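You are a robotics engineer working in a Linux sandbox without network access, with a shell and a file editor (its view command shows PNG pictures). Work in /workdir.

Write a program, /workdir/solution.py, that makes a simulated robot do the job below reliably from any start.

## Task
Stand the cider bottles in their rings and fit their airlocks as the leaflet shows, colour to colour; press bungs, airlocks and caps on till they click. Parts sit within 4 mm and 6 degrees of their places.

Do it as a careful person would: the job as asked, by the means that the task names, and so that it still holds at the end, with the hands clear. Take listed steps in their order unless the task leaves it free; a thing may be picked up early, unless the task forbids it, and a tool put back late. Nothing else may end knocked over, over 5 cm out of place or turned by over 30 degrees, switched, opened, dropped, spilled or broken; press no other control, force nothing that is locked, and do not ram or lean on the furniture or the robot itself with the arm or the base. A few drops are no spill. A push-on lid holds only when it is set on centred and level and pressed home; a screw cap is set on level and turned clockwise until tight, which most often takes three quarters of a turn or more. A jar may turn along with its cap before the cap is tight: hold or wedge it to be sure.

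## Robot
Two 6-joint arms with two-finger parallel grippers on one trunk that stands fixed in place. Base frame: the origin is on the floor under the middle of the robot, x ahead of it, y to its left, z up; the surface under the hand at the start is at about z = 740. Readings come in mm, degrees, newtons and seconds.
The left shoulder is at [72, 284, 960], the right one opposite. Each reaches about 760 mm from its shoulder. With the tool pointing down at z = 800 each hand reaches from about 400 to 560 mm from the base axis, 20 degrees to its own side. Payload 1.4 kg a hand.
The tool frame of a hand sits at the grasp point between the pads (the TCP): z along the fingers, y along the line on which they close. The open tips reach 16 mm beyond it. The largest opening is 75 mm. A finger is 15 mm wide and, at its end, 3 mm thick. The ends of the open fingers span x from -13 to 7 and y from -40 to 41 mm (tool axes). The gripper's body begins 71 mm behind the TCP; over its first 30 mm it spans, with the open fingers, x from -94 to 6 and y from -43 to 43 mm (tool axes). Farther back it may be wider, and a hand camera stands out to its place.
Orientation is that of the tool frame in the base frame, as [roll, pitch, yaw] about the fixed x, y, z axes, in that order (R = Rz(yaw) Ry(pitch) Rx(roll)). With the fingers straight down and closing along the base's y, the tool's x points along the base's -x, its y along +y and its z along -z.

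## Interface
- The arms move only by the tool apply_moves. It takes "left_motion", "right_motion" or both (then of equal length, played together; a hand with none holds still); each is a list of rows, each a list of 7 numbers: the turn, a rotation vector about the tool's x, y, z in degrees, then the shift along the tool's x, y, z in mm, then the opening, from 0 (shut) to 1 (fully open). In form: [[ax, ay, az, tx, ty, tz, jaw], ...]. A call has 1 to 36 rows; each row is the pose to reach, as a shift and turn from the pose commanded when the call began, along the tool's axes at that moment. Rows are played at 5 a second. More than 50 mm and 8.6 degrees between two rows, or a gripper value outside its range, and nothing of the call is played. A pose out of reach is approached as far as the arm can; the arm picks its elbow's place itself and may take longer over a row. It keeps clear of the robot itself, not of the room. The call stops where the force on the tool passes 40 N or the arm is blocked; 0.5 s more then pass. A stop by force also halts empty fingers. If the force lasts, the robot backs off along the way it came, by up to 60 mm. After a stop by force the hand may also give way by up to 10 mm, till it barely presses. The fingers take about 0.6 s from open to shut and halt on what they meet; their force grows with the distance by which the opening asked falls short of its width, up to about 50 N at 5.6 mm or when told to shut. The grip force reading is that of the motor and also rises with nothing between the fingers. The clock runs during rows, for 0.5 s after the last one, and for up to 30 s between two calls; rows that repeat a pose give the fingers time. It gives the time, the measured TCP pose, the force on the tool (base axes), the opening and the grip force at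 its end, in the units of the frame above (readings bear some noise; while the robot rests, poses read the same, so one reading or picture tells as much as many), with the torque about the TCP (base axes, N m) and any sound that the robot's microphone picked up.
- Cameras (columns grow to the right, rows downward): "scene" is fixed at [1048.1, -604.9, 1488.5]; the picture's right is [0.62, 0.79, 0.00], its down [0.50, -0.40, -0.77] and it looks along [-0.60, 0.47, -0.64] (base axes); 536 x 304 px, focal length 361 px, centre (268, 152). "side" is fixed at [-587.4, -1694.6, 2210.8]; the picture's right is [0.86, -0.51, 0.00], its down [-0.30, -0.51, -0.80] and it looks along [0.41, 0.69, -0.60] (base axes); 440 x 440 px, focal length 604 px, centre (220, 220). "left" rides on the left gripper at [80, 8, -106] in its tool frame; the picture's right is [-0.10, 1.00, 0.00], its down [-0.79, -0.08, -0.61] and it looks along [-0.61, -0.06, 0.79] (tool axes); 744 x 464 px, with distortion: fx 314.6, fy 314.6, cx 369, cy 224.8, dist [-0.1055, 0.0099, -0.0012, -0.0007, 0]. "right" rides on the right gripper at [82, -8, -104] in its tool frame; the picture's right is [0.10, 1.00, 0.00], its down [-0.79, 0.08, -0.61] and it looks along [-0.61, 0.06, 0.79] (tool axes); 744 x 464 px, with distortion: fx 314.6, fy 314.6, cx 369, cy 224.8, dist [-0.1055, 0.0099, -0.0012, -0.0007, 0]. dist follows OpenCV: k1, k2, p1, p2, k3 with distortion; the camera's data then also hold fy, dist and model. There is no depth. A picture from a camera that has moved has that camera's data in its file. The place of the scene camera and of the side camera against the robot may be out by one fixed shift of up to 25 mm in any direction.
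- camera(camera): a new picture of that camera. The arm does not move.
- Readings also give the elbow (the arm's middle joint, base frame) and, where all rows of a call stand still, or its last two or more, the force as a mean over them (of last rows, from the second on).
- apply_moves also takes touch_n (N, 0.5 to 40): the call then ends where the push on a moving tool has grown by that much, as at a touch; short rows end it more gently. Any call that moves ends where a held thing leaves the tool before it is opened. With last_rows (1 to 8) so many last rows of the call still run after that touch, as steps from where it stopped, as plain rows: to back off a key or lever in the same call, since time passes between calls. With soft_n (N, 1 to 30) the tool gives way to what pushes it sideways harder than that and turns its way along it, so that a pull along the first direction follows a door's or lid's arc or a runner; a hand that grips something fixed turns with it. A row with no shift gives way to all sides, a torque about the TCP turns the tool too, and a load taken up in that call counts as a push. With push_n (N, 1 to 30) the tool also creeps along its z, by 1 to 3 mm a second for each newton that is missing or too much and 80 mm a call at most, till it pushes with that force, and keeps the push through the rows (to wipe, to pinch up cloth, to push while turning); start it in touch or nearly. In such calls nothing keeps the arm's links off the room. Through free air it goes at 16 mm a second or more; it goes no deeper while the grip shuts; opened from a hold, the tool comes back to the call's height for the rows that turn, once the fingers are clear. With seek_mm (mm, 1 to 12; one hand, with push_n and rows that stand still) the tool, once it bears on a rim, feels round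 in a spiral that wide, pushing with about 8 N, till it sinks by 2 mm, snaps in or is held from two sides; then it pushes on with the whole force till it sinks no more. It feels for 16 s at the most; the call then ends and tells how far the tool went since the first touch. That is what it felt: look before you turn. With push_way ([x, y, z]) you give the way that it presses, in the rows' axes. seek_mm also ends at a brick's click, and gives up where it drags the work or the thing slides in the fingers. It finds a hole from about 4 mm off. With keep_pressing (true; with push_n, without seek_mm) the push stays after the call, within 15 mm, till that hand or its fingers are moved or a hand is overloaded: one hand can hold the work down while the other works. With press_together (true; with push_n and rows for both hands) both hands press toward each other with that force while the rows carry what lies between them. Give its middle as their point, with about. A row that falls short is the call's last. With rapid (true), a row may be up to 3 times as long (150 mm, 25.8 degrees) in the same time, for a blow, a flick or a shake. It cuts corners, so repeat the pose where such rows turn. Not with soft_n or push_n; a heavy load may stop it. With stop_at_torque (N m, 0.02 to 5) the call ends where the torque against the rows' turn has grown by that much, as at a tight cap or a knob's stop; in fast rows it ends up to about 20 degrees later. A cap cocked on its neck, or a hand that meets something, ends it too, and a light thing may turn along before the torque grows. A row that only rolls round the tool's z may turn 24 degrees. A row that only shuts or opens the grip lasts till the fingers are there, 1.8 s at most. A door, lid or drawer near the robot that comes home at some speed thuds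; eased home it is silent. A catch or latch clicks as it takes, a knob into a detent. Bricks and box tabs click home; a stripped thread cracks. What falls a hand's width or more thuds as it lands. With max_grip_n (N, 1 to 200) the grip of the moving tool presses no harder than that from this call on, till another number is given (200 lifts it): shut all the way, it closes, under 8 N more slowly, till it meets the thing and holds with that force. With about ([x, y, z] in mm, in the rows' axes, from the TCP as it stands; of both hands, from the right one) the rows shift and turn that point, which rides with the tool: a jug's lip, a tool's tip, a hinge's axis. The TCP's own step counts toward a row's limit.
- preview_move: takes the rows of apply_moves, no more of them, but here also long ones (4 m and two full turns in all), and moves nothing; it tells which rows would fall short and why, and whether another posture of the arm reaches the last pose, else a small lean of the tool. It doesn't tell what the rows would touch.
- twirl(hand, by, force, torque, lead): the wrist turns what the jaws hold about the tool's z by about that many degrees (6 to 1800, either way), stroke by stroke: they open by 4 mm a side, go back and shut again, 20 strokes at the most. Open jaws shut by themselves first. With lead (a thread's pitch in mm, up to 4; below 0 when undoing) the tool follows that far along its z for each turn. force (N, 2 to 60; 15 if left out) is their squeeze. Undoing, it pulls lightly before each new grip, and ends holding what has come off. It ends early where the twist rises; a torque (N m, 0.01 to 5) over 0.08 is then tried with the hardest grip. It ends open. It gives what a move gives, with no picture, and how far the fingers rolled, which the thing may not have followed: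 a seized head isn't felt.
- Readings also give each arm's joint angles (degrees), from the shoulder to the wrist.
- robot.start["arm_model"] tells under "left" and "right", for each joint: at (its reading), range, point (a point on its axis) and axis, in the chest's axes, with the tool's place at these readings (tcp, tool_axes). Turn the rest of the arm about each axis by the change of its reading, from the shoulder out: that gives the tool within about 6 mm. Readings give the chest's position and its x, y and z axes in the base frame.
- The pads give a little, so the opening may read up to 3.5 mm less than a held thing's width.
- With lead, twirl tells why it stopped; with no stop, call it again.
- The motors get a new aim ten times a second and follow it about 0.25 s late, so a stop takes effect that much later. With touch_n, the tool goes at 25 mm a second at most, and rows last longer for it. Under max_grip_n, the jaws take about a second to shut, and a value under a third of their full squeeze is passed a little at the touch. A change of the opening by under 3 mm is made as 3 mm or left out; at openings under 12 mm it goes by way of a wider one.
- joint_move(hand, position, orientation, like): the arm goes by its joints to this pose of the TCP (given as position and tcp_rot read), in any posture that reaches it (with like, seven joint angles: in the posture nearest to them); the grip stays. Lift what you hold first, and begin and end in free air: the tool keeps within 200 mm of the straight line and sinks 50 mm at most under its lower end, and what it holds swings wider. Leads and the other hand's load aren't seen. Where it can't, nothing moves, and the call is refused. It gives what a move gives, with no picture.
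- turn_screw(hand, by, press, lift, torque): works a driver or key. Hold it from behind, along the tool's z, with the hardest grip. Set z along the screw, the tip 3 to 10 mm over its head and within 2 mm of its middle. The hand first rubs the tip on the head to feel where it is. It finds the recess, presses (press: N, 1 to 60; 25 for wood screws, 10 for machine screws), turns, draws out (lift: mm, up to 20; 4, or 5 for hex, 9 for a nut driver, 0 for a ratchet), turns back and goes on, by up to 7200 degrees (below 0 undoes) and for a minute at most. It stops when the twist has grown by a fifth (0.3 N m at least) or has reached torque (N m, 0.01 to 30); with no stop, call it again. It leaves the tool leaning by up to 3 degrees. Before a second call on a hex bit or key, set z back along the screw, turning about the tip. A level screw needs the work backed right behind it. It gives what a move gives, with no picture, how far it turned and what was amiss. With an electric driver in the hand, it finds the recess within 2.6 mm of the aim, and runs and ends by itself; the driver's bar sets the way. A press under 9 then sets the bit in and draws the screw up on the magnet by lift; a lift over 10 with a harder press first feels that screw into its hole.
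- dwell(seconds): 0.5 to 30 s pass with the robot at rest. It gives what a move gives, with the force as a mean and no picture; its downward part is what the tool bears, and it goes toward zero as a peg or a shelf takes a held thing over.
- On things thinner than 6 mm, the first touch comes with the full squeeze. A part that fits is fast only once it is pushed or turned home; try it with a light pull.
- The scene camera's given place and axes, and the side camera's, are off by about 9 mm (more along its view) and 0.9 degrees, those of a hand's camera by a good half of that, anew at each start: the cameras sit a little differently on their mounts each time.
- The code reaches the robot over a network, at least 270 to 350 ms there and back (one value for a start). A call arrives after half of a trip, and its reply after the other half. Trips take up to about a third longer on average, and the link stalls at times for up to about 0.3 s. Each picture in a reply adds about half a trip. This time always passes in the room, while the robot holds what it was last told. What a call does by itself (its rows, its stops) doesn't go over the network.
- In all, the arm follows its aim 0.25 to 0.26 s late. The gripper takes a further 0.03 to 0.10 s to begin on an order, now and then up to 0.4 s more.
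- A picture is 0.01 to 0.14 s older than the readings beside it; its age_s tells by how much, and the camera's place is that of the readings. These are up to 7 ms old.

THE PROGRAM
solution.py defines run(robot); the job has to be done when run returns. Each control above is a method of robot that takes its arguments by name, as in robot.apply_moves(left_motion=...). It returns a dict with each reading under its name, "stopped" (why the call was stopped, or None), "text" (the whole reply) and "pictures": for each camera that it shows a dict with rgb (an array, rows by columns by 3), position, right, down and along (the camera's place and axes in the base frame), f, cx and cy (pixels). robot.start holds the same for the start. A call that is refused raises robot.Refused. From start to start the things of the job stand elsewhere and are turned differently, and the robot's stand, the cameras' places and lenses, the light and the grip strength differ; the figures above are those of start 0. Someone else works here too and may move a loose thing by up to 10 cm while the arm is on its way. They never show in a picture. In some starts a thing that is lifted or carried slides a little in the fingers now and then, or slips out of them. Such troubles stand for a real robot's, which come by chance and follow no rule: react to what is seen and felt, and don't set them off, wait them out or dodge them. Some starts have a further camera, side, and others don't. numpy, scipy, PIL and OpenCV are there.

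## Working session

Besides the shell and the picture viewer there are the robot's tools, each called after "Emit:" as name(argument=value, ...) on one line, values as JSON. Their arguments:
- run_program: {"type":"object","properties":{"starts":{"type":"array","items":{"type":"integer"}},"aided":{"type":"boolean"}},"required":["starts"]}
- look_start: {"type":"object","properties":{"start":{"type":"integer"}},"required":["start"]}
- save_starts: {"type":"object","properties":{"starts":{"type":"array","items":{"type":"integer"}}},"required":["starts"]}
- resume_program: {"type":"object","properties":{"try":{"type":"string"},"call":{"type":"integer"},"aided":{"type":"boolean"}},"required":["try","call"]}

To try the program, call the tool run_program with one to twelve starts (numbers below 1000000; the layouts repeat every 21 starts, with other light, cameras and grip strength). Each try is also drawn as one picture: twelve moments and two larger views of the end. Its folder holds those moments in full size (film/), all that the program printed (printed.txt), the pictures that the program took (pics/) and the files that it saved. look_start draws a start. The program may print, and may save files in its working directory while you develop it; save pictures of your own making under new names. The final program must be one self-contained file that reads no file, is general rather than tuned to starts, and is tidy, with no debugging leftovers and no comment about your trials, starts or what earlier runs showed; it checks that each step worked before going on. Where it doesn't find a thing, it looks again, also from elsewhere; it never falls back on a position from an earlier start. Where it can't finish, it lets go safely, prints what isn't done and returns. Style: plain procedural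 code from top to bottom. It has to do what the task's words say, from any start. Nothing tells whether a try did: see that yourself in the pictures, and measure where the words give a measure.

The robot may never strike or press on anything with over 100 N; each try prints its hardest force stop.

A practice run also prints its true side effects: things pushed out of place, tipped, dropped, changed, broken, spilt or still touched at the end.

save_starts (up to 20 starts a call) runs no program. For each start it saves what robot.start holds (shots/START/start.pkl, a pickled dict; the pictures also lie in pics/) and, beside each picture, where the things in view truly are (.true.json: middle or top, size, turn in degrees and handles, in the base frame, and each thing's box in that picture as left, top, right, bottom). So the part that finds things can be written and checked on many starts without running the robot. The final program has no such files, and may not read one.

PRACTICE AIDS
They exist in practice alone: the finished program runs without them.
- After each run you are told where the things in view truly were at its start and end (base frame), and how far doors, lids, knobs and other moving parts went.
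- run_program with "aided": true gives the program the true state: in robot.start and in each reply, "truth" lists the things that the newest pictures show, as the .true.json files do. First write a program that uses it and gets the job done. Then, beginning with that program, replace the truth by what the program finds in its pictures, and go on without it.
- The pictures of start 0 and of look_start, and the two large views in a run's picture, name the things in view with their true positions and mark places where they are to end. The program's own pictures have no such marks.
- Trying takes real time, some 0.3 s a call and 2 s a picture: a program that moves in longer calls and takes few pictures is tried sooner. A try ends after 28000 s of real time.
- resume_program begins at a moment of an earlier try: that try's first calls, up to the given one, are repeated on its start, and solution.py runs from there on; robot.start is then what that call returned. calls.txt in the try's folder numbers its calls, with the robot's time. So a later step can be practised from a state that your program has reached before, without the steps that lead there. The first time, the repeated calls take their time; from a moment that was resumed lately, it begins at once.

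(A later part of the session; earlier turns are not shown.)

```bash
cd /workdir && wc -l src/*.py && cat mk.sh && ls runs | tail -12
```

```text
   233 src/1_model.py
   501 src/2_see.py
   329 src/3_find.py
   494 src/4_plan.py
   263 src/5_move.py
   453 src/6_job.py
  2273 total
#!/bin/bash
cd /workdir; cat src/[0-9]_*.py > solution.py; [ "$1" = final ] || cat dev.py "$@" >> solution.py; python -c "import ast;ast.parse(open('solution.py').read())"
038_start71681
038_start810705
038_start828148
039_start120707
039_start150541
039_start228623
039_start466678
039_start524271
039_start564393
039_start688532
039_start758502
039_start87463
```

```bash
cd /workdir && cat src/1_model.py src/4_plan.py
```

```text
"""Stand the cider bottles in their rings and fit bungs, airlocks, floats and caps to them.

The hand cameras match outlines of known shapes; one Kalman filter keeps the poses of all things
together with the errors of both arms and cameras.  Units: mm, degrees, newtons; base frame.
"""
import cv2
import numpy as np

X, Y, Z = np.eye(3)
TABLE = 740.0
TRAY = TABLE + 20
COLOURS = ("red", "green", "blue")
HUES = (None, *COLOURS, "yellow", "white")
STEPS = ("bottle", "bung", "airlock", "float", "cap")


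class Record:
    """A plain bundle of named values."""

    def __init__(self, **values):
        vars(self).update(values)


class Setback(Exception):
    """A step did not work; the message says how."""


world = Record()


# ---------------------------------------------------------------- geometry

def turn(vector):
    """Rotation matrix of a rotation vector."""
    return cv2.Rodrigues(np.radians(np.asarray(vector, float)))[0]


def angles(R):
    """Rotation vector of a rotation matrix."""
    return np.degrees(cv2.Rodrigues(np.ascontiguousarray(R))[0].ravel())


def norm(v):
    return np.sqrt((v * v).sum(-1))


def unit(v):
    return v / (norm(v)[..., None] + 1e-12)


def heading(v):
    return np.degrees(np.arctan2(v[..., 1], v[..., 0]))


def level(angle):
    """Horizontal unit vector(s) with this heading."""
    a = np.radians(angle)
    return np.stack([np.cos(a), np.sin(a), 0 * a], -1)


def wrap(angle):
    return (angle + 180) % 360 - 180


def between(a, b):
    return np.degrees(np.arccos(np.clip(unit(a) @ unit(b), -1, 1)))


def aligning(a, b):
    """The least rotation that takes direction a to direction b."""
    return turn(unit(np.cross(a, b)) * between(a, b))


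def compose(a, b):
    """Pose b, given in the frame of pose a, in a's parent frame; a pose is (position, rotation)."""
    return a[0] + a[1] @ b[0], a[1] @ b[1]


def invert(a):
    return -a[1].T @ a[0], a[1].T


def aimed(azimuth, tilt, bank=0.0):
    """Tool rotation(s): the fingers lean from straight down towards the azimuth; the jaws' line rises by the bank."""
    t, b = np.radians(tilt)[..., None], np.radians(bank)[..., None]
    ahead, left = level(azimuth), level(azimuth + 90)
    along = ahead * np.sin(t) + (left * np.sin(b) - Z * np.cos(b)) * np.cos(t)
    across = left * np.cos(b) + Z * np.sin(b) + 0 * t
    return np.stack([np.cross(across, along), across, along], -1)


def is_standing(pose):
    return abs(pose[1][2, 2]) > 0.75


def leaning(yaw, lean):
    """Rotation of a thing that leans back so far that its foot swings towards this heading."""
    return turn(Z * yaw) @ turn(Y * -lean)


# ---------------------------------------------------------------- arm

LINKS = np.array([[20, 0, 0], [0, 0, 264], [-60, 0, 245], [0, 0, 74], [0, 0, 0], [44, 0, 166.3]])
AXES = np.array([Z, Y, Y, Y, X, Z])
# The elbow is kept so far from straight that it can't snap through to the other side.
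LIMITS = np.array([[-140, -85, 26, -85, -85, -115], [140, 115, 170, 85, 85, 115]])
MASSES = ((1.4, 1, 0.5), (1.0, 2, 0.5), (0.45, 2, 1), (0.4, 3, 1), (0.9, 5, 0.4))  # kg, link, share of it
COMPLIANCE = np.array([0.15, 0.15, 0.16, 3.8, 3.8, 3.8])  # degrees per N m

# An arm's errors: joint offsets, passing joint play, sag per N m, shift and turn of its foot and of
# its camera, and the bias of edges in its pictures (px).
OFFSET, PLAY, SAG, FOOT, MOUNT = (slice(k, k + 6) for k in range(0, 30, 6))
BIAS, ERRORS = 30, 31
ERROR_MEAN = np.r_[0, 0.6, -1.3, 1.1, 0, 0, np.zeros(6), 0, 0.04, 0.06, 0.15, 0.4, 0,
                   0.5, 0.5, -5, -0.15, -0.85, 0, np.zeros(7)]
ERROR_SIGMA = np.r_[0.6, 0.7, 1.0, 2.8, 1.5, 2.5, 0.16, 0.1, 0.1, 0.15, 0.2, 0.2, 0, 0.04, 0.07, 0.25, 0.4, 0.1,
                    3, 3, 3.5, 0.3, 0.45, 0, 5.5, 5.5, 5.5, 0.4, 0.4, 0.4, 0.25]
HOME = np.array([0, 20, 80, 80, 0, 0.0])  # the posture round which the read position is about right


def chain(arm, q):
    """Joint origins (then the TCP), joint axes and the tool's rotation at joint angles q."""
    points, axes, R = [arm.base], [], np.eye(3)
    for angle, axis, link in zip(q, AXES, LINKS):
        axes.append(R @ axis)
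        R = R @ turn(axis * angle)
        points.append(points[-1] + R @ link)
    return np.array(points), np.array(axes), R


def forward(arm, q):
    points, _, R = chain(arm, q)
    return points[-1], R


def inverse(arm, p, R):
    """Joint angles for tool pose(s); out of reach, the elbow's angle falls below its limit."""
    wrist = p - R @ LINKS[5] - arm.base
    yaw = heading(wrist)
    ahead, left = (np.einsum("...i,...ij->...j", level(yaw + a), R) for a in (0, 90))
    bend = np.arcsin(np.clip(-left[..., 2], -1, 1))
    pitch = np.arctan2(ahead[..., 2], R[..., 2, 2]) % (2 * np.pi)
    roll = np.arctan2(left[..., 0], left[..., 1])
    out = norm(wrist[..., :2]) - LINKS[0, 0] - LINKS[3, 2] * np.sin(pitch)
    up = wrist[..., 2] - LINKS[3, 2] * np.cos(pitch)
    upper, fore = norm(LINKS[1]), norm(LINKS[2])
    fold = np.arccos(np.clip((out ** 2 + up ** 2 - upper ** 2 - fore ** 2) / (2 * upper * fore), -1, 1))
    shoulder = np.arctan2(out, up) - np.arctan2(fore * np.sin(fold), upper + fore * np.cos(fold))
    elbow = fold - np.arctan2(LINKS[2, 0], LINKS[2, 2])
    return np.degrees(np.stack([np.radians(yaw), shoulder, elbow, pitch - shoulder - elbow, bend, roll], -1))


def jacobian(arm, q, point):
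    """Shift of a point on the tool (mm) and its turn (degrees) for each degree of each joint."""
    points, axes, _ = chain(arm, q)
    return np.hstack([np.radians(np.cross(axes, point - points[:6])), axes]).T


def weight_torques(arm, q):
    points, axes, _ = chain(arm, q)
    torques = np.zeros(6)
    for mass, link, share in MASSES:
        centre = points[link] + share * (points[link + 1] - points[link])
        lever = centre - points[:link + 1]
        torques[:link + 1] += mass * 0.00981 * (lever[:, 0] * axes[:link + 1, 1] - lever[:, 1] * axes[:link + 1, 0])
    return torques


def joint_error(arm, q):
    """How far the joints truly stand from their readings q."""
    return arm.errors[OFFSET] + arm.errors[PLAY] + arm.errors[SAG] * weight_torques(arm, q)


def true_pose(arm, q):
    return compose(foot_error(arm), forward(arm, q + joint_error(arm, q)))


def foot_error(arm):
    R = turn(arm.errors[FOOT][3:])
    return arm.base + arm.errors[FOOT][:3] - R @ arm.base, R


# ---------------------------------------------------------------- shapes

def lathe(*profile):
    """Corner points of a convex piece with these (height, radius) rings."""
    return np.concatenate([r * level(np.arange(0, 360, 10.0)) + h * Z for h, r in profile])


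def block(xs, ys, zs):
    return np.array([[x, y, z] for x in xs for y in ys for z in zs], float)


# Convex pieces from the foot up, each with whether it bears the thing's colour.
PIECES = {
    "ring": [(lathe((0, 37.5), (20, 37.5)), True)],
    "bottle": [(lathe((0, 31), (25, 33)), False), (lathe((25, 33.1), (85, 33.1)), True),
               (lathe((85, 33.1), (100, 33), (122, 16)), False), (lathe((122, 16), (145, 17)), False)],
    "bung": [(lathe((0, 10.4), (3.3, 11.7), (12, 11.9)), True), (lathe((12, 17), (25.2, 17), (26, 16.2)), True)],
    "airlock": [(lathe((0, 2.8), (4, 4.3), (16, 4.4)), True), (lathe((16.2, 8.4), (30, 8.4)), True),
                (lathe((30.2, 12), (34.4, 17.1), (47, 17), (82, 16.9)), True)],
    "float": [(lathe((0, 11.2), (42, 11.1), (44, 9.7)), True)],
    "cap": [(lathe((0, 19.9), (12.5, 20), (14, 18.7)), True)],
    "rack": [(block((-90, 90), (-30, 30), (0, 29.9)), False), (block((-90, 90), (-30, 30), (30,)), True)],
}
# Cylinders (radius, from, to) that enclose each round thing.
CYLINDERS = {
    "ring": [(38, 0, 22)], "bottle": [(33, 0, 108), (25, 108, 118), (17, 118, 145)],
    "bung": [(11.5, 0, 12), (17, 12, 26)], "airlock": [(4.5, 0, 16), (8.5, 16, 30), (17, 30, 82)],
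    "float": [(11, 0, 44)], "cap": [(20, 0, 14)],
}
LENGTH = {kind: pieces[-1][2] for kind, pieces in CYLINDERS.items()}
RADIUS = {kind: max(piece[0] for piece in pieces) for kind, pieces in CYLINDERS.items()}
FALLEN = dict.fromkeys(STEPS, (90,)) | {"bung": (63, 90)}                    # leans of things on their side
SEAT = {"bottle": 0, "bung": 133, "airlock": 143, "float": 177, "cap": 216}  # height of each foot in a stack


def resting(kind, spot, yaw, lean):
    """The pose in which a thing, leaning so, touches the ground with its middle over the spot."""
    R = leaning(yaw, lean)
    lowest = min((points @ R[2]).min() for points, _ in PIECES[kind])
    return spot - R[:, 2] * [1, 1, 0] * LENGTH.get(kind, 0) / 2 - Z * lowest, R


# One finger in the tool frame, y from its pad: the outline near its tip, and its whole body.
FINGER_EDGE = np.array([[-25.9, 0, -10], [-6.15, 0, 14.8], [5.8, -0.2, 14], [5.8, 2.5, 14],
                        [5.8, 7.25, -12.7], [5.8, 16.55, -35]])
FINGER_BODY = np.vstack([FINGER_EDGE, block((6, -58), (0, 24), (-52, -70))])
PALM = block((6, -96), (-46, 46), (-68, -100))


def finger(points, width, side):
    return (points + Y * width / 2) * [1, side, 1]


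# ---------------------------------------------------------------- collisions

def finger_balls():
    balls = []
    for z in (14.5, 7, 0, -12, -24, -37, -52):
        r = np.interp(z, [-55, -35, -12.7, 14.5], [11.3, 8.3, 3.6, 1.5])
        back = np.interp(z, [-52, -45, -10, 14.5], [-60, -55, -26, -6.5])
        balls += [[x, r, z, r] for x in np.linspace(6 - r, back + r, 3)]
    return np.array(balls)


# The hand as balls (x, y, z, radius) in the tool frame: one finger, then palm, wrist and camera.
FINGER_BALLS = finger_balls()
HAND_BALLS = np.array([[x, y, -86, 17] for x in (-9, -33, -57, -81) for y in (-28, 0, 28)]
                      + [[-86, y, -68, 11] for y in (-32, 0, 32)] + [[-44, y, -118, 30] for y in (-15, 15)]
                      + [[-44, 0, -166, 36], [15, 0, -112, 18], [50, 0, -112, 18]]
                      + [[x, y, z, r] for x, z, r in ((88, -116, 15), (76, -102, 12)) for y in (-8, 8)])
STACK_SPARE = 4
TABLE_SLAB = Record(pose=(np.array([0, 0, TABLE - 500]), np.eye(3)), half=np.array([3e3, 3e3, 500]), spare=0)
# The robot's own platform, trunk and shoulders, with the room that it keeps from them.
BODY = [Record(pose=(np.array(centre), np.eye(3)), half=np.array(half), spare=spare) for centre, half, spare in (
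    ((0, 0, 828), (142, 412, 5), 40), ((0, 0, 1200), (40, 400), 50),
    ((60, 300, 950), (60, 120), 14), ((60, -300, 950), (60, 120), 14))]


def solids_of(thing, spare, pose=None, stack=None):
    """Boxes (three half sizes) and cylinders (two) that stand for a thing, with the room to spare round them."""
    pose = pose or thing.pose
    if thing.kind == "rack":
        return [Record(pose=compose(pose, (15 * Z, np.eye(3))), half=np.array([90, 30, 15]), spare=spare)]
    solids = []
    for k, kind in enumerate(stack or thing.stack):
        for radius, low, high in CYLINDERS[kind]:
            centre = Z * ((SEAT[kind] if k else 0) + (low + high) / 2)
            solids.append(Record(pose=compose(pose, (centre, np.eye(3))), half=np.array([radius, (high - low) / 2]),
                                 spare=spare))
    return solids


def tray_pose():
    rings = [the("ring", colour).pose[0] for colour in COLOURS]
    span = max((a - b for a in rings for b in rings), key=norm)
    return np.r_[np.mean(rings, axis=0)[:2], TABLE], turn(Z * heading(span))


def scene(*without):
    """Everything else that an arm could hit; to get at a part that is hemmed in, it may nudge light things."""
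    solids, nudge = [TABLE_SLAB], max((thing.nudge for thing in without), default=0)
    if all(the("ring", colour).pose for colour in COLOURS):
        solids += [Record(pose=tray_pose(), half=np.array(half), spare=0) for half in ([150, 47, 20], [176, 10, 6])]
    if world.leaflet:
        solids.append(Record(pose=world.leaflet[0], half=world.leaflet[1], spare=0))
    for thing in world.things:
        if thing.pose and not thing.holder and thing not in without:
            solids += solids_of(thing, {"bottle": STACK_SPARE, "ring": 0}.get(thing.kind, -nudge))
    return solids


def gaps(points, radii, solids, enough=70):
    """Distance of each ball from the nearest solid."""
    flat, radii = points.reshape(-1, 3), np.broadcast_to(radii, points.shape[:-1]).ravel()
    nearest = np.full(len(flat), float(enough))
    for solid in solids:
        (centre, R), size = solid.pose, norm(solid.half) + solid.spare
        near = np.flatnonzero(flat[:, 2] - radii < centre[2] + size + nearest)
        near = near[norm(flat[near] - centre) - radii[near] < size + nearest[near]]
        local = np.abs((flat[near] - centre) @ R)
        beyond = (np.c_[norm(local[:, :2]), local[:, 2]] if len(solid.half) == 2 else local) - solid.half
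        distance = norm(np.maximum(beyond, 0)) + np.minimum(beyond.max(1), 0) - radii[near] - solid.spare
        nearest[near] = np.minimum(nearest[near], distance)
    return nearest.reshape(points.shape[:-1])


def balls_of(kind, pose):
    """Balls that fill a round thing."""
    balls = []
    for radius, low, high in CYLINDERS[kind]:
        r = min(radius, (high - low) / 2, 12)
        hoop = (radius - r) * level(np.arange(0, 360, 45.0 if radius > r else 360.0))
        balls += [np.r_[pose[0] + pose[1] @ (point + Z * h), r]
                  for h in np.linspace(low + r, high - r, int((high - low) / 30) + 2) for point in hoop]
    return np.array(balls)


def joints_for(arm, p, R):
    """About the joint readings at which the tool truly has these poses."""
    shift, back = invert(foot_error(arm))
    return inverse(arm, shift + p @ back.T, back @ R) - joint_error(arm, HOME)


def freedom(q):
    """Degrees to the nearest joint limit."""
    return np.minimum(q - LIMITS[0], LIMITS[1] - q).min(-1)


def clearance(arm, p, R, width, solids, load=None):
    """Least distance of arm, hand and load from the solids at each tool pose; very low out of reach."""
    q = joints_for(arm, p, R)
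    room, fine = np.full(len(p), -99.0), freedom(q) > -1.5
    if fine.any():
        p, R, q, width = p[fine], R[fine], q[fine], np.broadcast_to(width, fine.shape)[fine]
        balls = np.vstack([FINGER_BALLS, FINGER_BALLS * [1, -1, 1, 1], HAND_BALLS] + ([] if load is None else [load]))
        sides = np.sign(balls[:, 1]) * (np.arange(len(balls)) < 2 * len(FINGER_BALLS))
        centres = balls[:, :3] + (width[:, None] * sides / 2)[..., None] * Y
        ahead = level(q[:, 0])
        pitch = q[:, 1:4].sum(1)[:, None]
        upper, last, out = (np.sin(a) * ahead + np.cos(a) * Z for a in np.radians([q[:, 1:2], pitch, pitch - 90]))
        elbow = arm.base + LINKS[0, 0] * ahead + LINKS[1, 2] * upper
        wrist = p - R @ LINKS[5] - LINKS[3, 2] * last
        motor = wrist + 70 * last + 60 * out
        links = [motor, elbow - 100 * upper, wrist + 37 * last, *np.linspace(elbow, wrist, 7)]
        hand = p[:, None] + centres @ R.transpose(0, 2, 1)
        least = gaps(np.hstack([hand, np.stack(links, 1)]), np.r_[balls[:, 3], 46, [40] * 9], solids).min(1)
< truncated lines 349-464 >
... of the jaws, height on the thing's axis, girth there, mm short of it."""
    height, girth, tilts = HOLD[kind][0], GIRTH[kind], np.r_[-32:36:4, 36:57:2.0]
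    if is_standing(pose):
        if pose[1][2, 2] < 0:
            height, girth, _ = UPSIDE_DOWN[kind]
        azimuths, holds = towards + np.arange(-110, 111, 10.0), [(height, girth)]
        shorts = girth * np.array([0, 0.17, 0.26][:2 + awkward])
        banks, skews = [0], [0]
    else:
        azimuths = heading(-pose[1][:, 2]) + np.array([0, 180])
        holds = [BELLY if kind == "bottle" else (height, girth)]
        banks, skews, shorts = [0], [0], [0]
        if awkward and kind == "airlock":
            holds += [(56, girth), (72, girth), (21, 17), (15, 17)]
        if awkward:
            banks, skews = [0, -10, 10, -20, 20, -28, 28], [0, -15, 15, -30, 30, -42, 42]
    grid = np.meshgrid(azimuths, tilts, banks, skews, np.arange(len(holds)), shorts)
    azimuth, tilt, bank, skew, hold, short = (a.ravel() for a in grid)
    return np.vstack([azimuth + skew, tilt, bank, skew, np.array(holds).T[:, hold], short])


def grasps(arm, thing, pose, solids, awkward=False):
    """The ways to take a thing that are in reach and clear, the best first."""
    kind, towards = thing.kind, heading(pose[0] - arm.base)
    azimuth, tilt, bank, skew, height, girth, short = choices = grasp_choices(kind, pose, towards, awkward)
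    R = aimed(azimuth, tilt, bank)
    depth = np.minimum(HOLD[kind][1] + np.abs(bank) / 3.5, 11)
    point = pose[0] + pose[1][:, 2] * height[:, None]
    p = point - R[..., 2] * depth[:, None] - level(azimuth) * short[:, None]
    q = joints_for(arm, p, R)
    keep = (freedom(q) > 2 - awkward) & ((short == 0) | (norm((p - arm.base)[:, :2]) > 560))
    own, above = solids_of(thing, 0, pose), [solid for solid in solids if solid is not TABLE_SLAB]
    if skew.any():
        foot = CYLINDERS[kind][0][0]
        for at, radius in ((foot, foot), (LENGTH[kind] - RADIUS[kind], RADIUS[kind])):
            squared = point + level(heading(pose[1][:, 2]) + skew) * (at - height)[:, None]
            keep &= gaps(squared, radius, above) > gaps(pose[0] + pose[1][:, 2] * at, radius, above, 0) - 5
        keep &= (np.abs(skew) <= 15) | (height == 56) | (girth < GIRTH[kind])
    p, R, point, q = p[keep], R[keep], point[keep], q[keep]
    azimuth, tilt, bank, skew, height, girth, short = choices[:, keep]
    found, low = [], p
    for extra in (20, 9):
        width = np.minimum(girth / np.cos(np.radians(skew)) + 15 * np.abs(np.tan(np.radians(skew))) + extra, 75)
        shut = np.where(skew == 0, girth + 8, width)
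        over_table = clearance(arm, low, R, width, [TABLE_SLAB])
        lift = np.clip(1.5 - over_table, 0, 3.5 * (awkward and not is_standing(pose)))
        p = low + Z * lift[:, None]
        fine = (over_table + lift > 1) & (clearance(arm, p, R, shut, own) > 0.5)
        if awkward and kind == "airlock":
            fine &= (girth == GIRTH[kind]) | (clearance(arm, p, R, girth, own[-1:]) > 0)
        room = np.where(fine, 70.0, -99.0)
        for back in (0, 15, 35, STANDOFF):
            ok = room > 1
            way = p[ok] + back * way_back(R[ok], kind)
            room[ok] = np.minimum(room[ok], clearance(arm, way, R[ok], width[ok], above) - back / 15)
        cost = np.abs(wrap(azimuth - towards)) / 60 + np.abs(tilt - (34 if kind == "bottle" else 15)) / 20
        cost += 12 / np.clip(room, 1, 14) + (extra < 20) + 6 / freedom(q) + np.maximum(33 - q[:, 2], 0) / 5
        cost += short / 2 + lift + (bank / 12) ** 2 + (skew / 18) ** 2 + 2 * (girth < GIRTH[kind]) + (height == 15)
        if pose[1][2, 2] < -0.75:
            cost += 9 * (np.abs(tilt - 12) < UPSIDE_DOWN[kind][2])
        cost += np.random.default_rng(thing.failures).uniform(-1, 1, len(cost)) * min(thing.failures, 3) / 2
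        for k in np.flatnonzero(room > 1):
            square = compose(invert((p[k], R[k])), (point[k], turn(Z * skew[k])))
            found.append(Record(arm=arm, width=width[k], girth=girth[k], cost=cost[k],
                                tool=compose(invert(ground_frame(pose)), (p[k], R[k])),
                                held=compose(square, (pose[0] - point[k], pose[1]))))
    return sorted(found, key=lambda grasp: grasp.cost)


def holding(held, foot, R):
    """Tool pose(s) that put a held thing's foot here."""
    return foot - R @ held[0], R


def fitting(arm, kind, held, base, solids, spare=6):
    """The best (cost, tool rotation) with which to fit a held thing to the stack at base; None if there is none."""
    tilt = upright_tilt(held[1][:, 2])
    if not spare - 28 < tilt < 92 - 2 * spare:
        return None
    swing, best_tilt = np.arange(-60, 61, 10.0), 66 if tilt > 58 else 34 if kind == "bottle" else min(tilt, 30)
    azimuth = heading(base - arm.base) + swing
    low, R = holding(held, base + Z * RELEASE[kind], aimed(azimuth, tilt))
    high = low + Z * (MOUTH[kind] + HOVER + 4 - RELEASE[kind])
    room = np.minimum(clearance(arm, low, R, GIRTH[kind] + 20, solids),
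                      clearance(arm, high - 30 * level(azimuth), R, GIRTH[kind], solids, balls_of(kind, held)))
    if kind == "cap":
        hooked = holding(held, base + Z * MOUTH[kind], aimed(azimuth, tilt + HOOK))
        room = np.minimum(room, clearance(arm, *hooked, GIRTH[kind] + 20, solids))
    slack = freedom(joints_for(arm, high, R))
    cost = np.abs(swing) / 40 + 20 / np.clip(room, 1, 25) + 10 / np.maximum(slack, 1) + abs(tilt - best_tilt) / 13
    cost[(room < spare / 2) | (slack < spare)] = np.inf
    return (cost.min(), R[cost.argmin()]) if np.isfinite(cost.min()) else None


def direct_grasps(thing, pose, base, here, there):
    """The grasps with which one hand can take a thing and fit it, or stand it up, among the solids here and there."""
    found = []
    for arm in world.arms:
        fits = {}
        for grasp in grasps(arm, thing, pose, here) if norm((base - arm.base)[:2]) < 640 else []:
            key = round(upright_tilt(grasp.held[1][:, 2]))
            if grasp.cost > EASY:
                break
            if is_fallen_bottle(thing, pose):
                fits[key] = (10, None) if 0 < key < 71 else None
            elif key not in fits:
                fits[key] = fitting(arm, thing.kind, grasp.held, base, there)
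            if fits[key]:
                grasp.cost += fits[key][0]
                found.append(grasp)
    return sorted(found, key=lambda grasp: grasp.cost)


def first_open(thing, options, solids):
    """The first of these grasps to which there is a way from afar."""
    shut = []
    for grasp in options:
        p, R = compose(ground_frame(thing.pose), grasp.tool)
        if len(shut) < 10 and not any(arm is grasp.arm and norm(angles(R @ other.T)) < 14 for arm, other in shut):
            goal = place_of(grasp.arm, (p + STANDOFF * way_back(R, thing.kind), R))
            if find_path(grasp.arm, parking(grasp.arm), goal, grasp.width, solids) is not None:
                return grasp
            shut.append((grasp.arm, R))
    return None


def any_grasps(thing, solids):
    """The grasps of either hand, with awkward ones if need be; the best first."""
    found = []
    for awkward in (False, True):
        found += [grasp for arm in world.arms for grasp in grasps(arm, thing, thing.pose, solids, awkward)]
        if any(grasp.cost < EASY for grasp in found):
            break
    return sorted(found, key=lambda grasp: grasp.cost)


def any_grasp(thing, solids):
    return first_open(thing, any_grasps(thing, solids), solids)


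def towing(thing, solids):
    """The arm, tool pose and pull with which shut fingers can drag a low part from beyond reach; None if they can't."""
    arm, middle, radius = nearest_arm(thing.pose[0]), middle_of(thing), RADIUS[thing.kind]
    outward = heading(middle - arm.base)
    if middle[2] > TABLE + 20 or norm((middle - arm.base)[:2]) < 620:
        return None
    R = np.array([aimed(outward + swing, tilt) @ turn(Z * roll)
                  for swing in (0, -10, 10) for tilt in range(40, 69, 2) for roll in range(-90, 91, 15)])
    pulls = [-length * level(outward + swing) for length in (50, 70, 90) for swing in (0, 25, -25, 50, -50)]
    pulls = [pull for pull in pulls if gaps(np.linspace(middle, middle + pull, 8), radius, solids[1:]).min() > 10]
    pulls = [pull for pull in pulls if any(
        grasp.cost < EASY for grasp in grasps(arm, thing, moved(thing.pose, np.r_[pull, 0 * X]), solids))]
    for beyond in (radius + 6, radius + 3, 8):
        for pull in pulls:
            p = middle + Z * (middle[2] - TABLE) - unit(pull) * beyond - R[..., 2] * 14
            slack = freedom(joints_for(arm, p + 10 * Z, R))
            room = np.min([clearance(arm, p + share * pull, R, 0, solids) for share in (0, 0.5, 1)], axis=0)
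            best = np.minimum(room, slack).argmax()
            if min(room[best], slack[best]) > 2.5:
                return arm, (p[best], R[best]), pull
    return None


def pressing(kind, base, solids, handy):
    """The arm, tool pose and opening with which best to press a part home."""
    height, width = PRESS[kind]
    swing, tilt = (a.ravel() for a in np.meshgrid(np.arange(-40, 41, 10.0), np.arange(4, 45, 2.0)))
    options = []
    for arm in world.arms:
        R = aimed(heading(base - arm.base) + swing, tilt)
        p = base + Z * (SEAT[kind] + height) - R @ ([0, 0, 4] if kind == "airlock" else [4, 0, 14.6])
        slack = freedom(joints_for(arm, p + Z * PRESS_GAP[kind], R))
        room = clearance(arm, p, R, width, solids)
        cost = np.abs(swing) / 20 + tilt / 10 + (arm is not handy)
        cost += 20 / np.clip(room, 1, 25) + 8 / np.maximum(slack, 1)
        options += [(cost[k], arm, (p[k], R[k])) for k in np.flatnonzero((room > 4) & (slack > 4))]
    if not options:
        raise Setback("no room to press it")
    return min(options, key=lambda option: option[0])[1:] + (width,)


def nearest_arm(point):
    return min(world.arms, key=lambda arm: norm(point - arm.base))


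def vantages(point, azimuth, distances):
    """Arms and tool poses with a clear, close view of a point, looking about along this azimuth; the best first."""
    swing, tilt, back = (a.ravel() for a in np.meshgrid(np.arange(-110, 111, 10.0), (10, 25, 40), distances))
    solids, options = scene(), []
    for arm in world.arms:
        looking = heading(point - arm.base) + swing
        R = aimed(looking, tilt)
        p = point - R[..., 2] * back[:, None]
        sight = gaps(np.linspace(p + R @ arm.mount[0], point, 12)[:9], 0, solids[1:]).min(0)
        cost = np.abs(wrap(looking - azimuth)) / 25 + np.abs(swing) / 80 + np.abs(tilt - 25) / 20 + back / 100
        cost += 3 * (sight < 8) + arm.parked
        fine = (clearance(arm, p, R, 75, solids) > 22) & (freedom(joints_for(arm, p, R)) > 6)
        options += [(cost[k], arm, (p[k], R[k])) for k in np.flatnonzero(fine)]
    return [option[1:] for option in sorted(options, key=lambda option: option[0])]


def table_grid():
    """Points on the part of the table over which the things are spread."""
    centre, R = tray_pose()
    spread = (np.array([middle_of(thing) for thing in world.things if thing.pose]) - centre) @ R
    xs, ys = (np.linspace(low, high, int((high - low) / 24) + 2) for low, high in zip(spread.min(0)[:2], spread.max(0)))
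    return centre + block(xs, ys, (0,)) @ R.T


def ways_to_rest(thing):
    """The ways to set a held thing down: its lean once it rests, and the tool's tilt, which may fall short of that."""
    kind, upright, ways = thing.kind, upright_tilt(thing.pose[1][:, 2]), []
    fallen = [sign * lean for lean in FALLEN[kind] for sign in (1, -1)] + [180] * (kind in UPSIDE_DOWN)
    steepest = 66 if kind == "bottle" else 50
    for lean in fallen + [0] * (kind != "airlock"):
        tilt = wrap(upright + lean)
        slack = {"bottle": 10, "cap": 8 if lean % 180 else 26}.get(kind, 26 if lean % 180 else 4)
        near = np.clip(tilt, -26, steepest)
        near = tilt + np.clip(near - tilt, -slack, slack) if abs(near - tilt) > 3 else tilt
        if -34 < near < steepest + 7:
            effort = {0: 0, 180: 20}.get(lean, {"airlock": 0, "bottle": 20, "cap": 10}.get(kind, 4))
            effort += 4 * (kind == "bung" and abs(lean) == 90)
            ways.append((lean, near, abs(near - tilt) / 8 + effort))
    return ways


def resting_place(arm, thing, base, later, keep_clear=None):
    """Where to put a held thing so that it is easy to fit: its poses on release and at rest, the tool's rotation."""
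    kind, here, width, load = thing.kind, scene(), min(arm.width + 20, 75), balls_of(thing.kind, thing.pose)
    room = gaps(world.table + 20 * Z, 0, [solid for solid in here + later if solid is not TABLE_SLAB], 120)
    spots, room = world.table[room > 50], room[room > 50]
    shared = np.max([norm((spots - other.base)[:, :2]) for other in world.arms], axis=0) < 500
    k, swing = (a.ravel() for a in np.meshgrid(np.arange(len(spots)), np.arange(-100, 101, 20.0)))
    azimuth, outward = heading(spots[k] - arm.base) + swing, (spots[k] - nearest_arm(base).base) * [1, 1, 0]
    tries = []
    for lean, tilt, effort in ways_to_rest(thing):
        held_lean = tilt - upright_tilt(thing.pose[1][:, 2])
        forth, _, up = resting(kind, 0 * X, 0, held_lean)[0]
        R = aimed(azimuth, tilt)
        p = holding(thing.pose, spots[k] + forth * level(azimuth) + up * Z, R)[0]
        cost = effort + np.abs(swing) / 80 + 150 / room[k] + shared[k] + np.abs(norm(outward) - 350) / 60
        cost += 8 / np.clip(freedom(joints_for(arm, p, R)), 0.1, 20)
        if lean % 180:
            cost += 3 * np.maximum(0.3 + np.sign(lean) * (level(azimuth) * unit(outward)).sum(1), 0)
        cost += np.random.default_rng(thing.failures).uniform(0, 1, len(cost)) * min(thing.failures, 3) / 3
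        if keep_clear:
            cost += 9 * (norm((spots[k] - middle_of(keep_clear))[:, :2]) < 230)
        order = np.argsort(cost)[:600]
        over_table = clearance(arm, p[order], R[order], width, [TABLE_SLAB])
        rise = np.clip(0.2 - over_table.max(), 0, 8)  # where the fingertips would reach the table first
        fine = over_table + rise > 0
        for lift in (25, 60):
            fine &= clearance(arm, p[order] + Z * (rise + lift), R[order], width, here, load) > 18
        tries += [(cost[j] + 4 * rise, resting(kind, spots[k[j]] + Z * rise, azimuth[j], held_lean),
                   resting(kind, spots[k[j]], azimuth[j], lean), R[j]) for j in order[fine][:60:4]]
    if not tries:
        raise Setback("no free place to put it down")
    rated = []
    for cost, released, pose, R in sorted(tries, key=lambda t: t[0]):
        onward = direct_grasps(thing, pose, base, here + later, later)
        rated.append((cost / 2 + (onward[0].cost if onward else 50), released, pose, R))
        if sum(rating[0] < 50 for rating in rated) >= 4:
            break
    return min(rated, key=lambda rating: rating[0])[1:]
```

```bash
cd /workdir && sed -n 112,236p src/4_plan.py
```

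```text
        motor = wrist + 70 * last + 60 * out
        links = [motor, elbow - 100 * upper, wrist + 37 * last, *np.linspace(elbow, wrist, 7)]
        hand = p[:, None] + centres @ R.transpose(0, 2, 1)
        least = gaps(np.hstack([hand, np.stack(links, 1)]), np.r_[balls[:, 3], 46, [40] * 9], solids).min(1)
        close = norm(hand[..., :2].mean(1) * [1, 0.45]) < 380
        least[close] -= 99 * (gaps(hand[close], balls[:, 3], BODY, 1).min(1) < 0)
        room[fine] = least
    return room


# ---------------------------------------------------------------- paths

# A hand's place: heading, distance and height from its shoulder's axis, azimuth against that heading, tilt and bank.
PLACE_SCALE = np.array([7, 1, 1, 3, 4, 3.0])


def place_of(arm, pose):
    p, R = pose
    yaw, azimuth, bank = heading(p - arm.base), heading(R[:, 1]) - 90, np.degrees(np.arcsin(R[2, 1]))
    tilt = np.degrees(np.arctan2(R[:, 2] @ level(azimuth), -R[:, 0] @ level(azimuth)))
    return np.array([yaw, norm((p - arm.base)[:2]), p[2], wrap(azimuth - yaw), tilt, bank])


def poses_at(arm, places):
    yaw, distance, height, swing, tilt, bank = np.moveaxis(places, -1, 0)
    p = arm.base * [1, 1, 0] + level(yaw) * distance[..., None] + Z * height[..., None]
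    return p, aimed(yaw + swing, tilt, bank)


def own_side(arm, yaw, distance, height, swing, tilt):
    """A place whose angles count outward from the robot's middle."""
    return np.array([arm.side * yaw, distance, height, arm.side * swing, tilt, 0.0])


def parking(arm):
    return own_side(arm, 35, 250, 1100, 0, 28)


def detours(place, upright):
    """A place itself, then places above and behind it, some with the hand turned straight ahead."""
    shifts = np.c_[block((0, -12, 12), (0, -50, -110, -180, -250), (0, 50, 110, 170, 230, 290)), np.zeros((90, 3))]
    turns = [(0, place[4])] if upright else [(0, 22), (0, 45), (place[3] * 0.7, 40)]
    return np.vstack([place + shifts] + [(place + shifts) * [1, 1, 1, 0, 0, 0] + [0, 0, 0, *t, 0] for t in turns])


def find_path(arm, start, goal, width, solids, load=None, upright=False, margins=(40, 22, 10)):
    """Places along a short way from start to goal that keeps well clear of everything; None if there is none."""
    solids = solids + [Record(pose=TABLE_SLAB.pose, half=TABLE_SLAB.half, spare=15)]
    ends = np.array([start, goal])
    end_room = clearance(arm, *poses_at(arm, ends), width, solids, load)
    if end_room[1] < -25:
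        return None

    def room_along(a, b):
        """The least room on the way, apart from what has to be put up with near the ends."""
        steps = a + np.linspace(0, 1, int(norm((b - a) * PLACE_SCALE) / 14) + 3)[1:, None] * (b - a)
        away = norm((steps[:, None] - ends) * PLACE_SCALE)
        excused = np.where(away < 30, end_room, np.maximum(end_room, 0) + 0.2 * away).min(1) - 1.5
        room = clearance(arm, *poses_at(arm, steps), width, solids, load)
        return np.min(room, where=room < excused, initial=70)

    if room_along(start, goal) > 40:
        return ends
    vias = [detours(end, upright) for end in ends]
    rooms = [np.r_[70, clearance(arm, *poses_at(arm, via[1:]), width, solids, load)] for via in vias]
    known = [np.arange(len(via)) == 0 for via in vias]
    first, last = (norm((via - via[0]) * PLACE_SCALE) + 50 * ~at_end for via, at_end in zip(vias, known))
    lengths = first[:, None] + last + norm((vias[0][:, None] - vias[1]) * PLACE_SCALE)
    order = np.transpose(np.unravel_index(np.argsort(lengths, axis=None), lengths.shape))
    for margin in margins:
        tries = skip = 0
        for pair in order[(rooms[0][order[:, 0]] > margin) & (rooms[1][order[:, 1]] > margin)]:
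            for via, room, done, k in zip(vias, rooms, known, pair):
                if not done[k] and min(rooms[0][pair[0]], rooms[1][pair[1]]) > margin:
                    room[k], done[k] = room_along(via[0], via[k]), True
            if min(rooms[0][pair[0]], rooms[1][pair[1]]) > margin and (skip := skip - 1) < 0:
                if room_along(vias[0][pair[0]], vias[1][pair[1]]) > margin:
                    return [start] + [via[k] for via, k in zip(vias, pair) if k] + [goal]
                tries += 1
                skip = tries ** 2 // 100
    return None


# ---------------------------------------------------------------- grasps

# Where each kind is held: height on its axis, how far beyond the TCP that point lies, and the squeeze (N).
HOLD = {"bottle": (131.5, 4, 40), "bung": (20.5, 10, 14), "airlock": (42, 4, 22), "float": (33, 9, 14),
        "cap": (11, 10, 12)}
GIRTH = {"bottle": 34, "bung": 34, "airlock": 34, "float": 22, "cap": 40}
BELLY = (62, 66)                                                              # height and girth on a bottle that lies
MOUTH = {"bottle": 21, "bung": 145, "airlock": 159, "float": 225, "cap": 225}  # where a foot enters, over the tray
RELEASE = dict(SEAT, float=206)                                               # where that foot is let go
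PRESS = {"bung": (26, 19), "airlock": (60, 54), "cap": (14, 22)}                # height pressed at, and the opening
PRESS_GAP = {"bung": 18, "airlock": 42, "cap": 18}                            # where the hand looks first, above that
LEAN = {"bottle": 0.3, "bung": 1.5, "airlock": 3, "float": 1, "cap": 1.5}     # how far a part may lean when set on
HOVER, STANDOFF = 14, 65                                                      # over a mouth, and back from a grasp
HOOK = 13                                                                     # a cap's lean as it is hooked on
EASY = 8                                                                      # the highest cost of an easy grasp
BOTTLE_WEIGHT, TOWING_PUSH = 4.3, 3.5
# Height and girth at which to take a part that is upside down, and the tilt that the hand needs to tip it over.
UPSIDE_DOWN = {"bung": (15, 34, 36), "airlock": (42, 34, 28), "float": (11, 22, 28), "cap": (3, 40, 40)}


def way_back(R, kind=None):
    """The direction in which a hand draws back from a grasp; from a bottle, so that the label stays in view."""
    return unit(0.55 * R[..., 0] + 0.15 * Z - R[..., 2] if kind == "bottle" else Z - R[..., 2])


def upright_tilt(axis):
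    """The tool's tilt at which this direction of the tool frame points up."""
    return np.degrees(np.arctan2(-axis[..., 0], -axis[..., 2]))


def ground_frame(pose):
    """A level frame at a thing's foot, turned with it if it lies."""
    return pose[0], np.eye(3) if is_standing(pose) else turn(Z * heading(-pose[1][:, 2]))


def grasp_choices(kind, pose, towards, awkward):
    """Columns of: azimuth, tilt, bank, skew of the jaws, height on the thing's axis, girth there, mm short of it."""
    height, girth, tilts = HOLD[kind][0], GIRTH[kind], np.r_[-32:36:4, 36:57:2.0]
    if is_standing(pose):
        if pose[1][2, 2] < 0:
            height, girth, _ = UPSIDE_DOWN[kind]
        azimuths, holds = towards + np.arange(-110, 111, 10.0), [(height, girth)]
```

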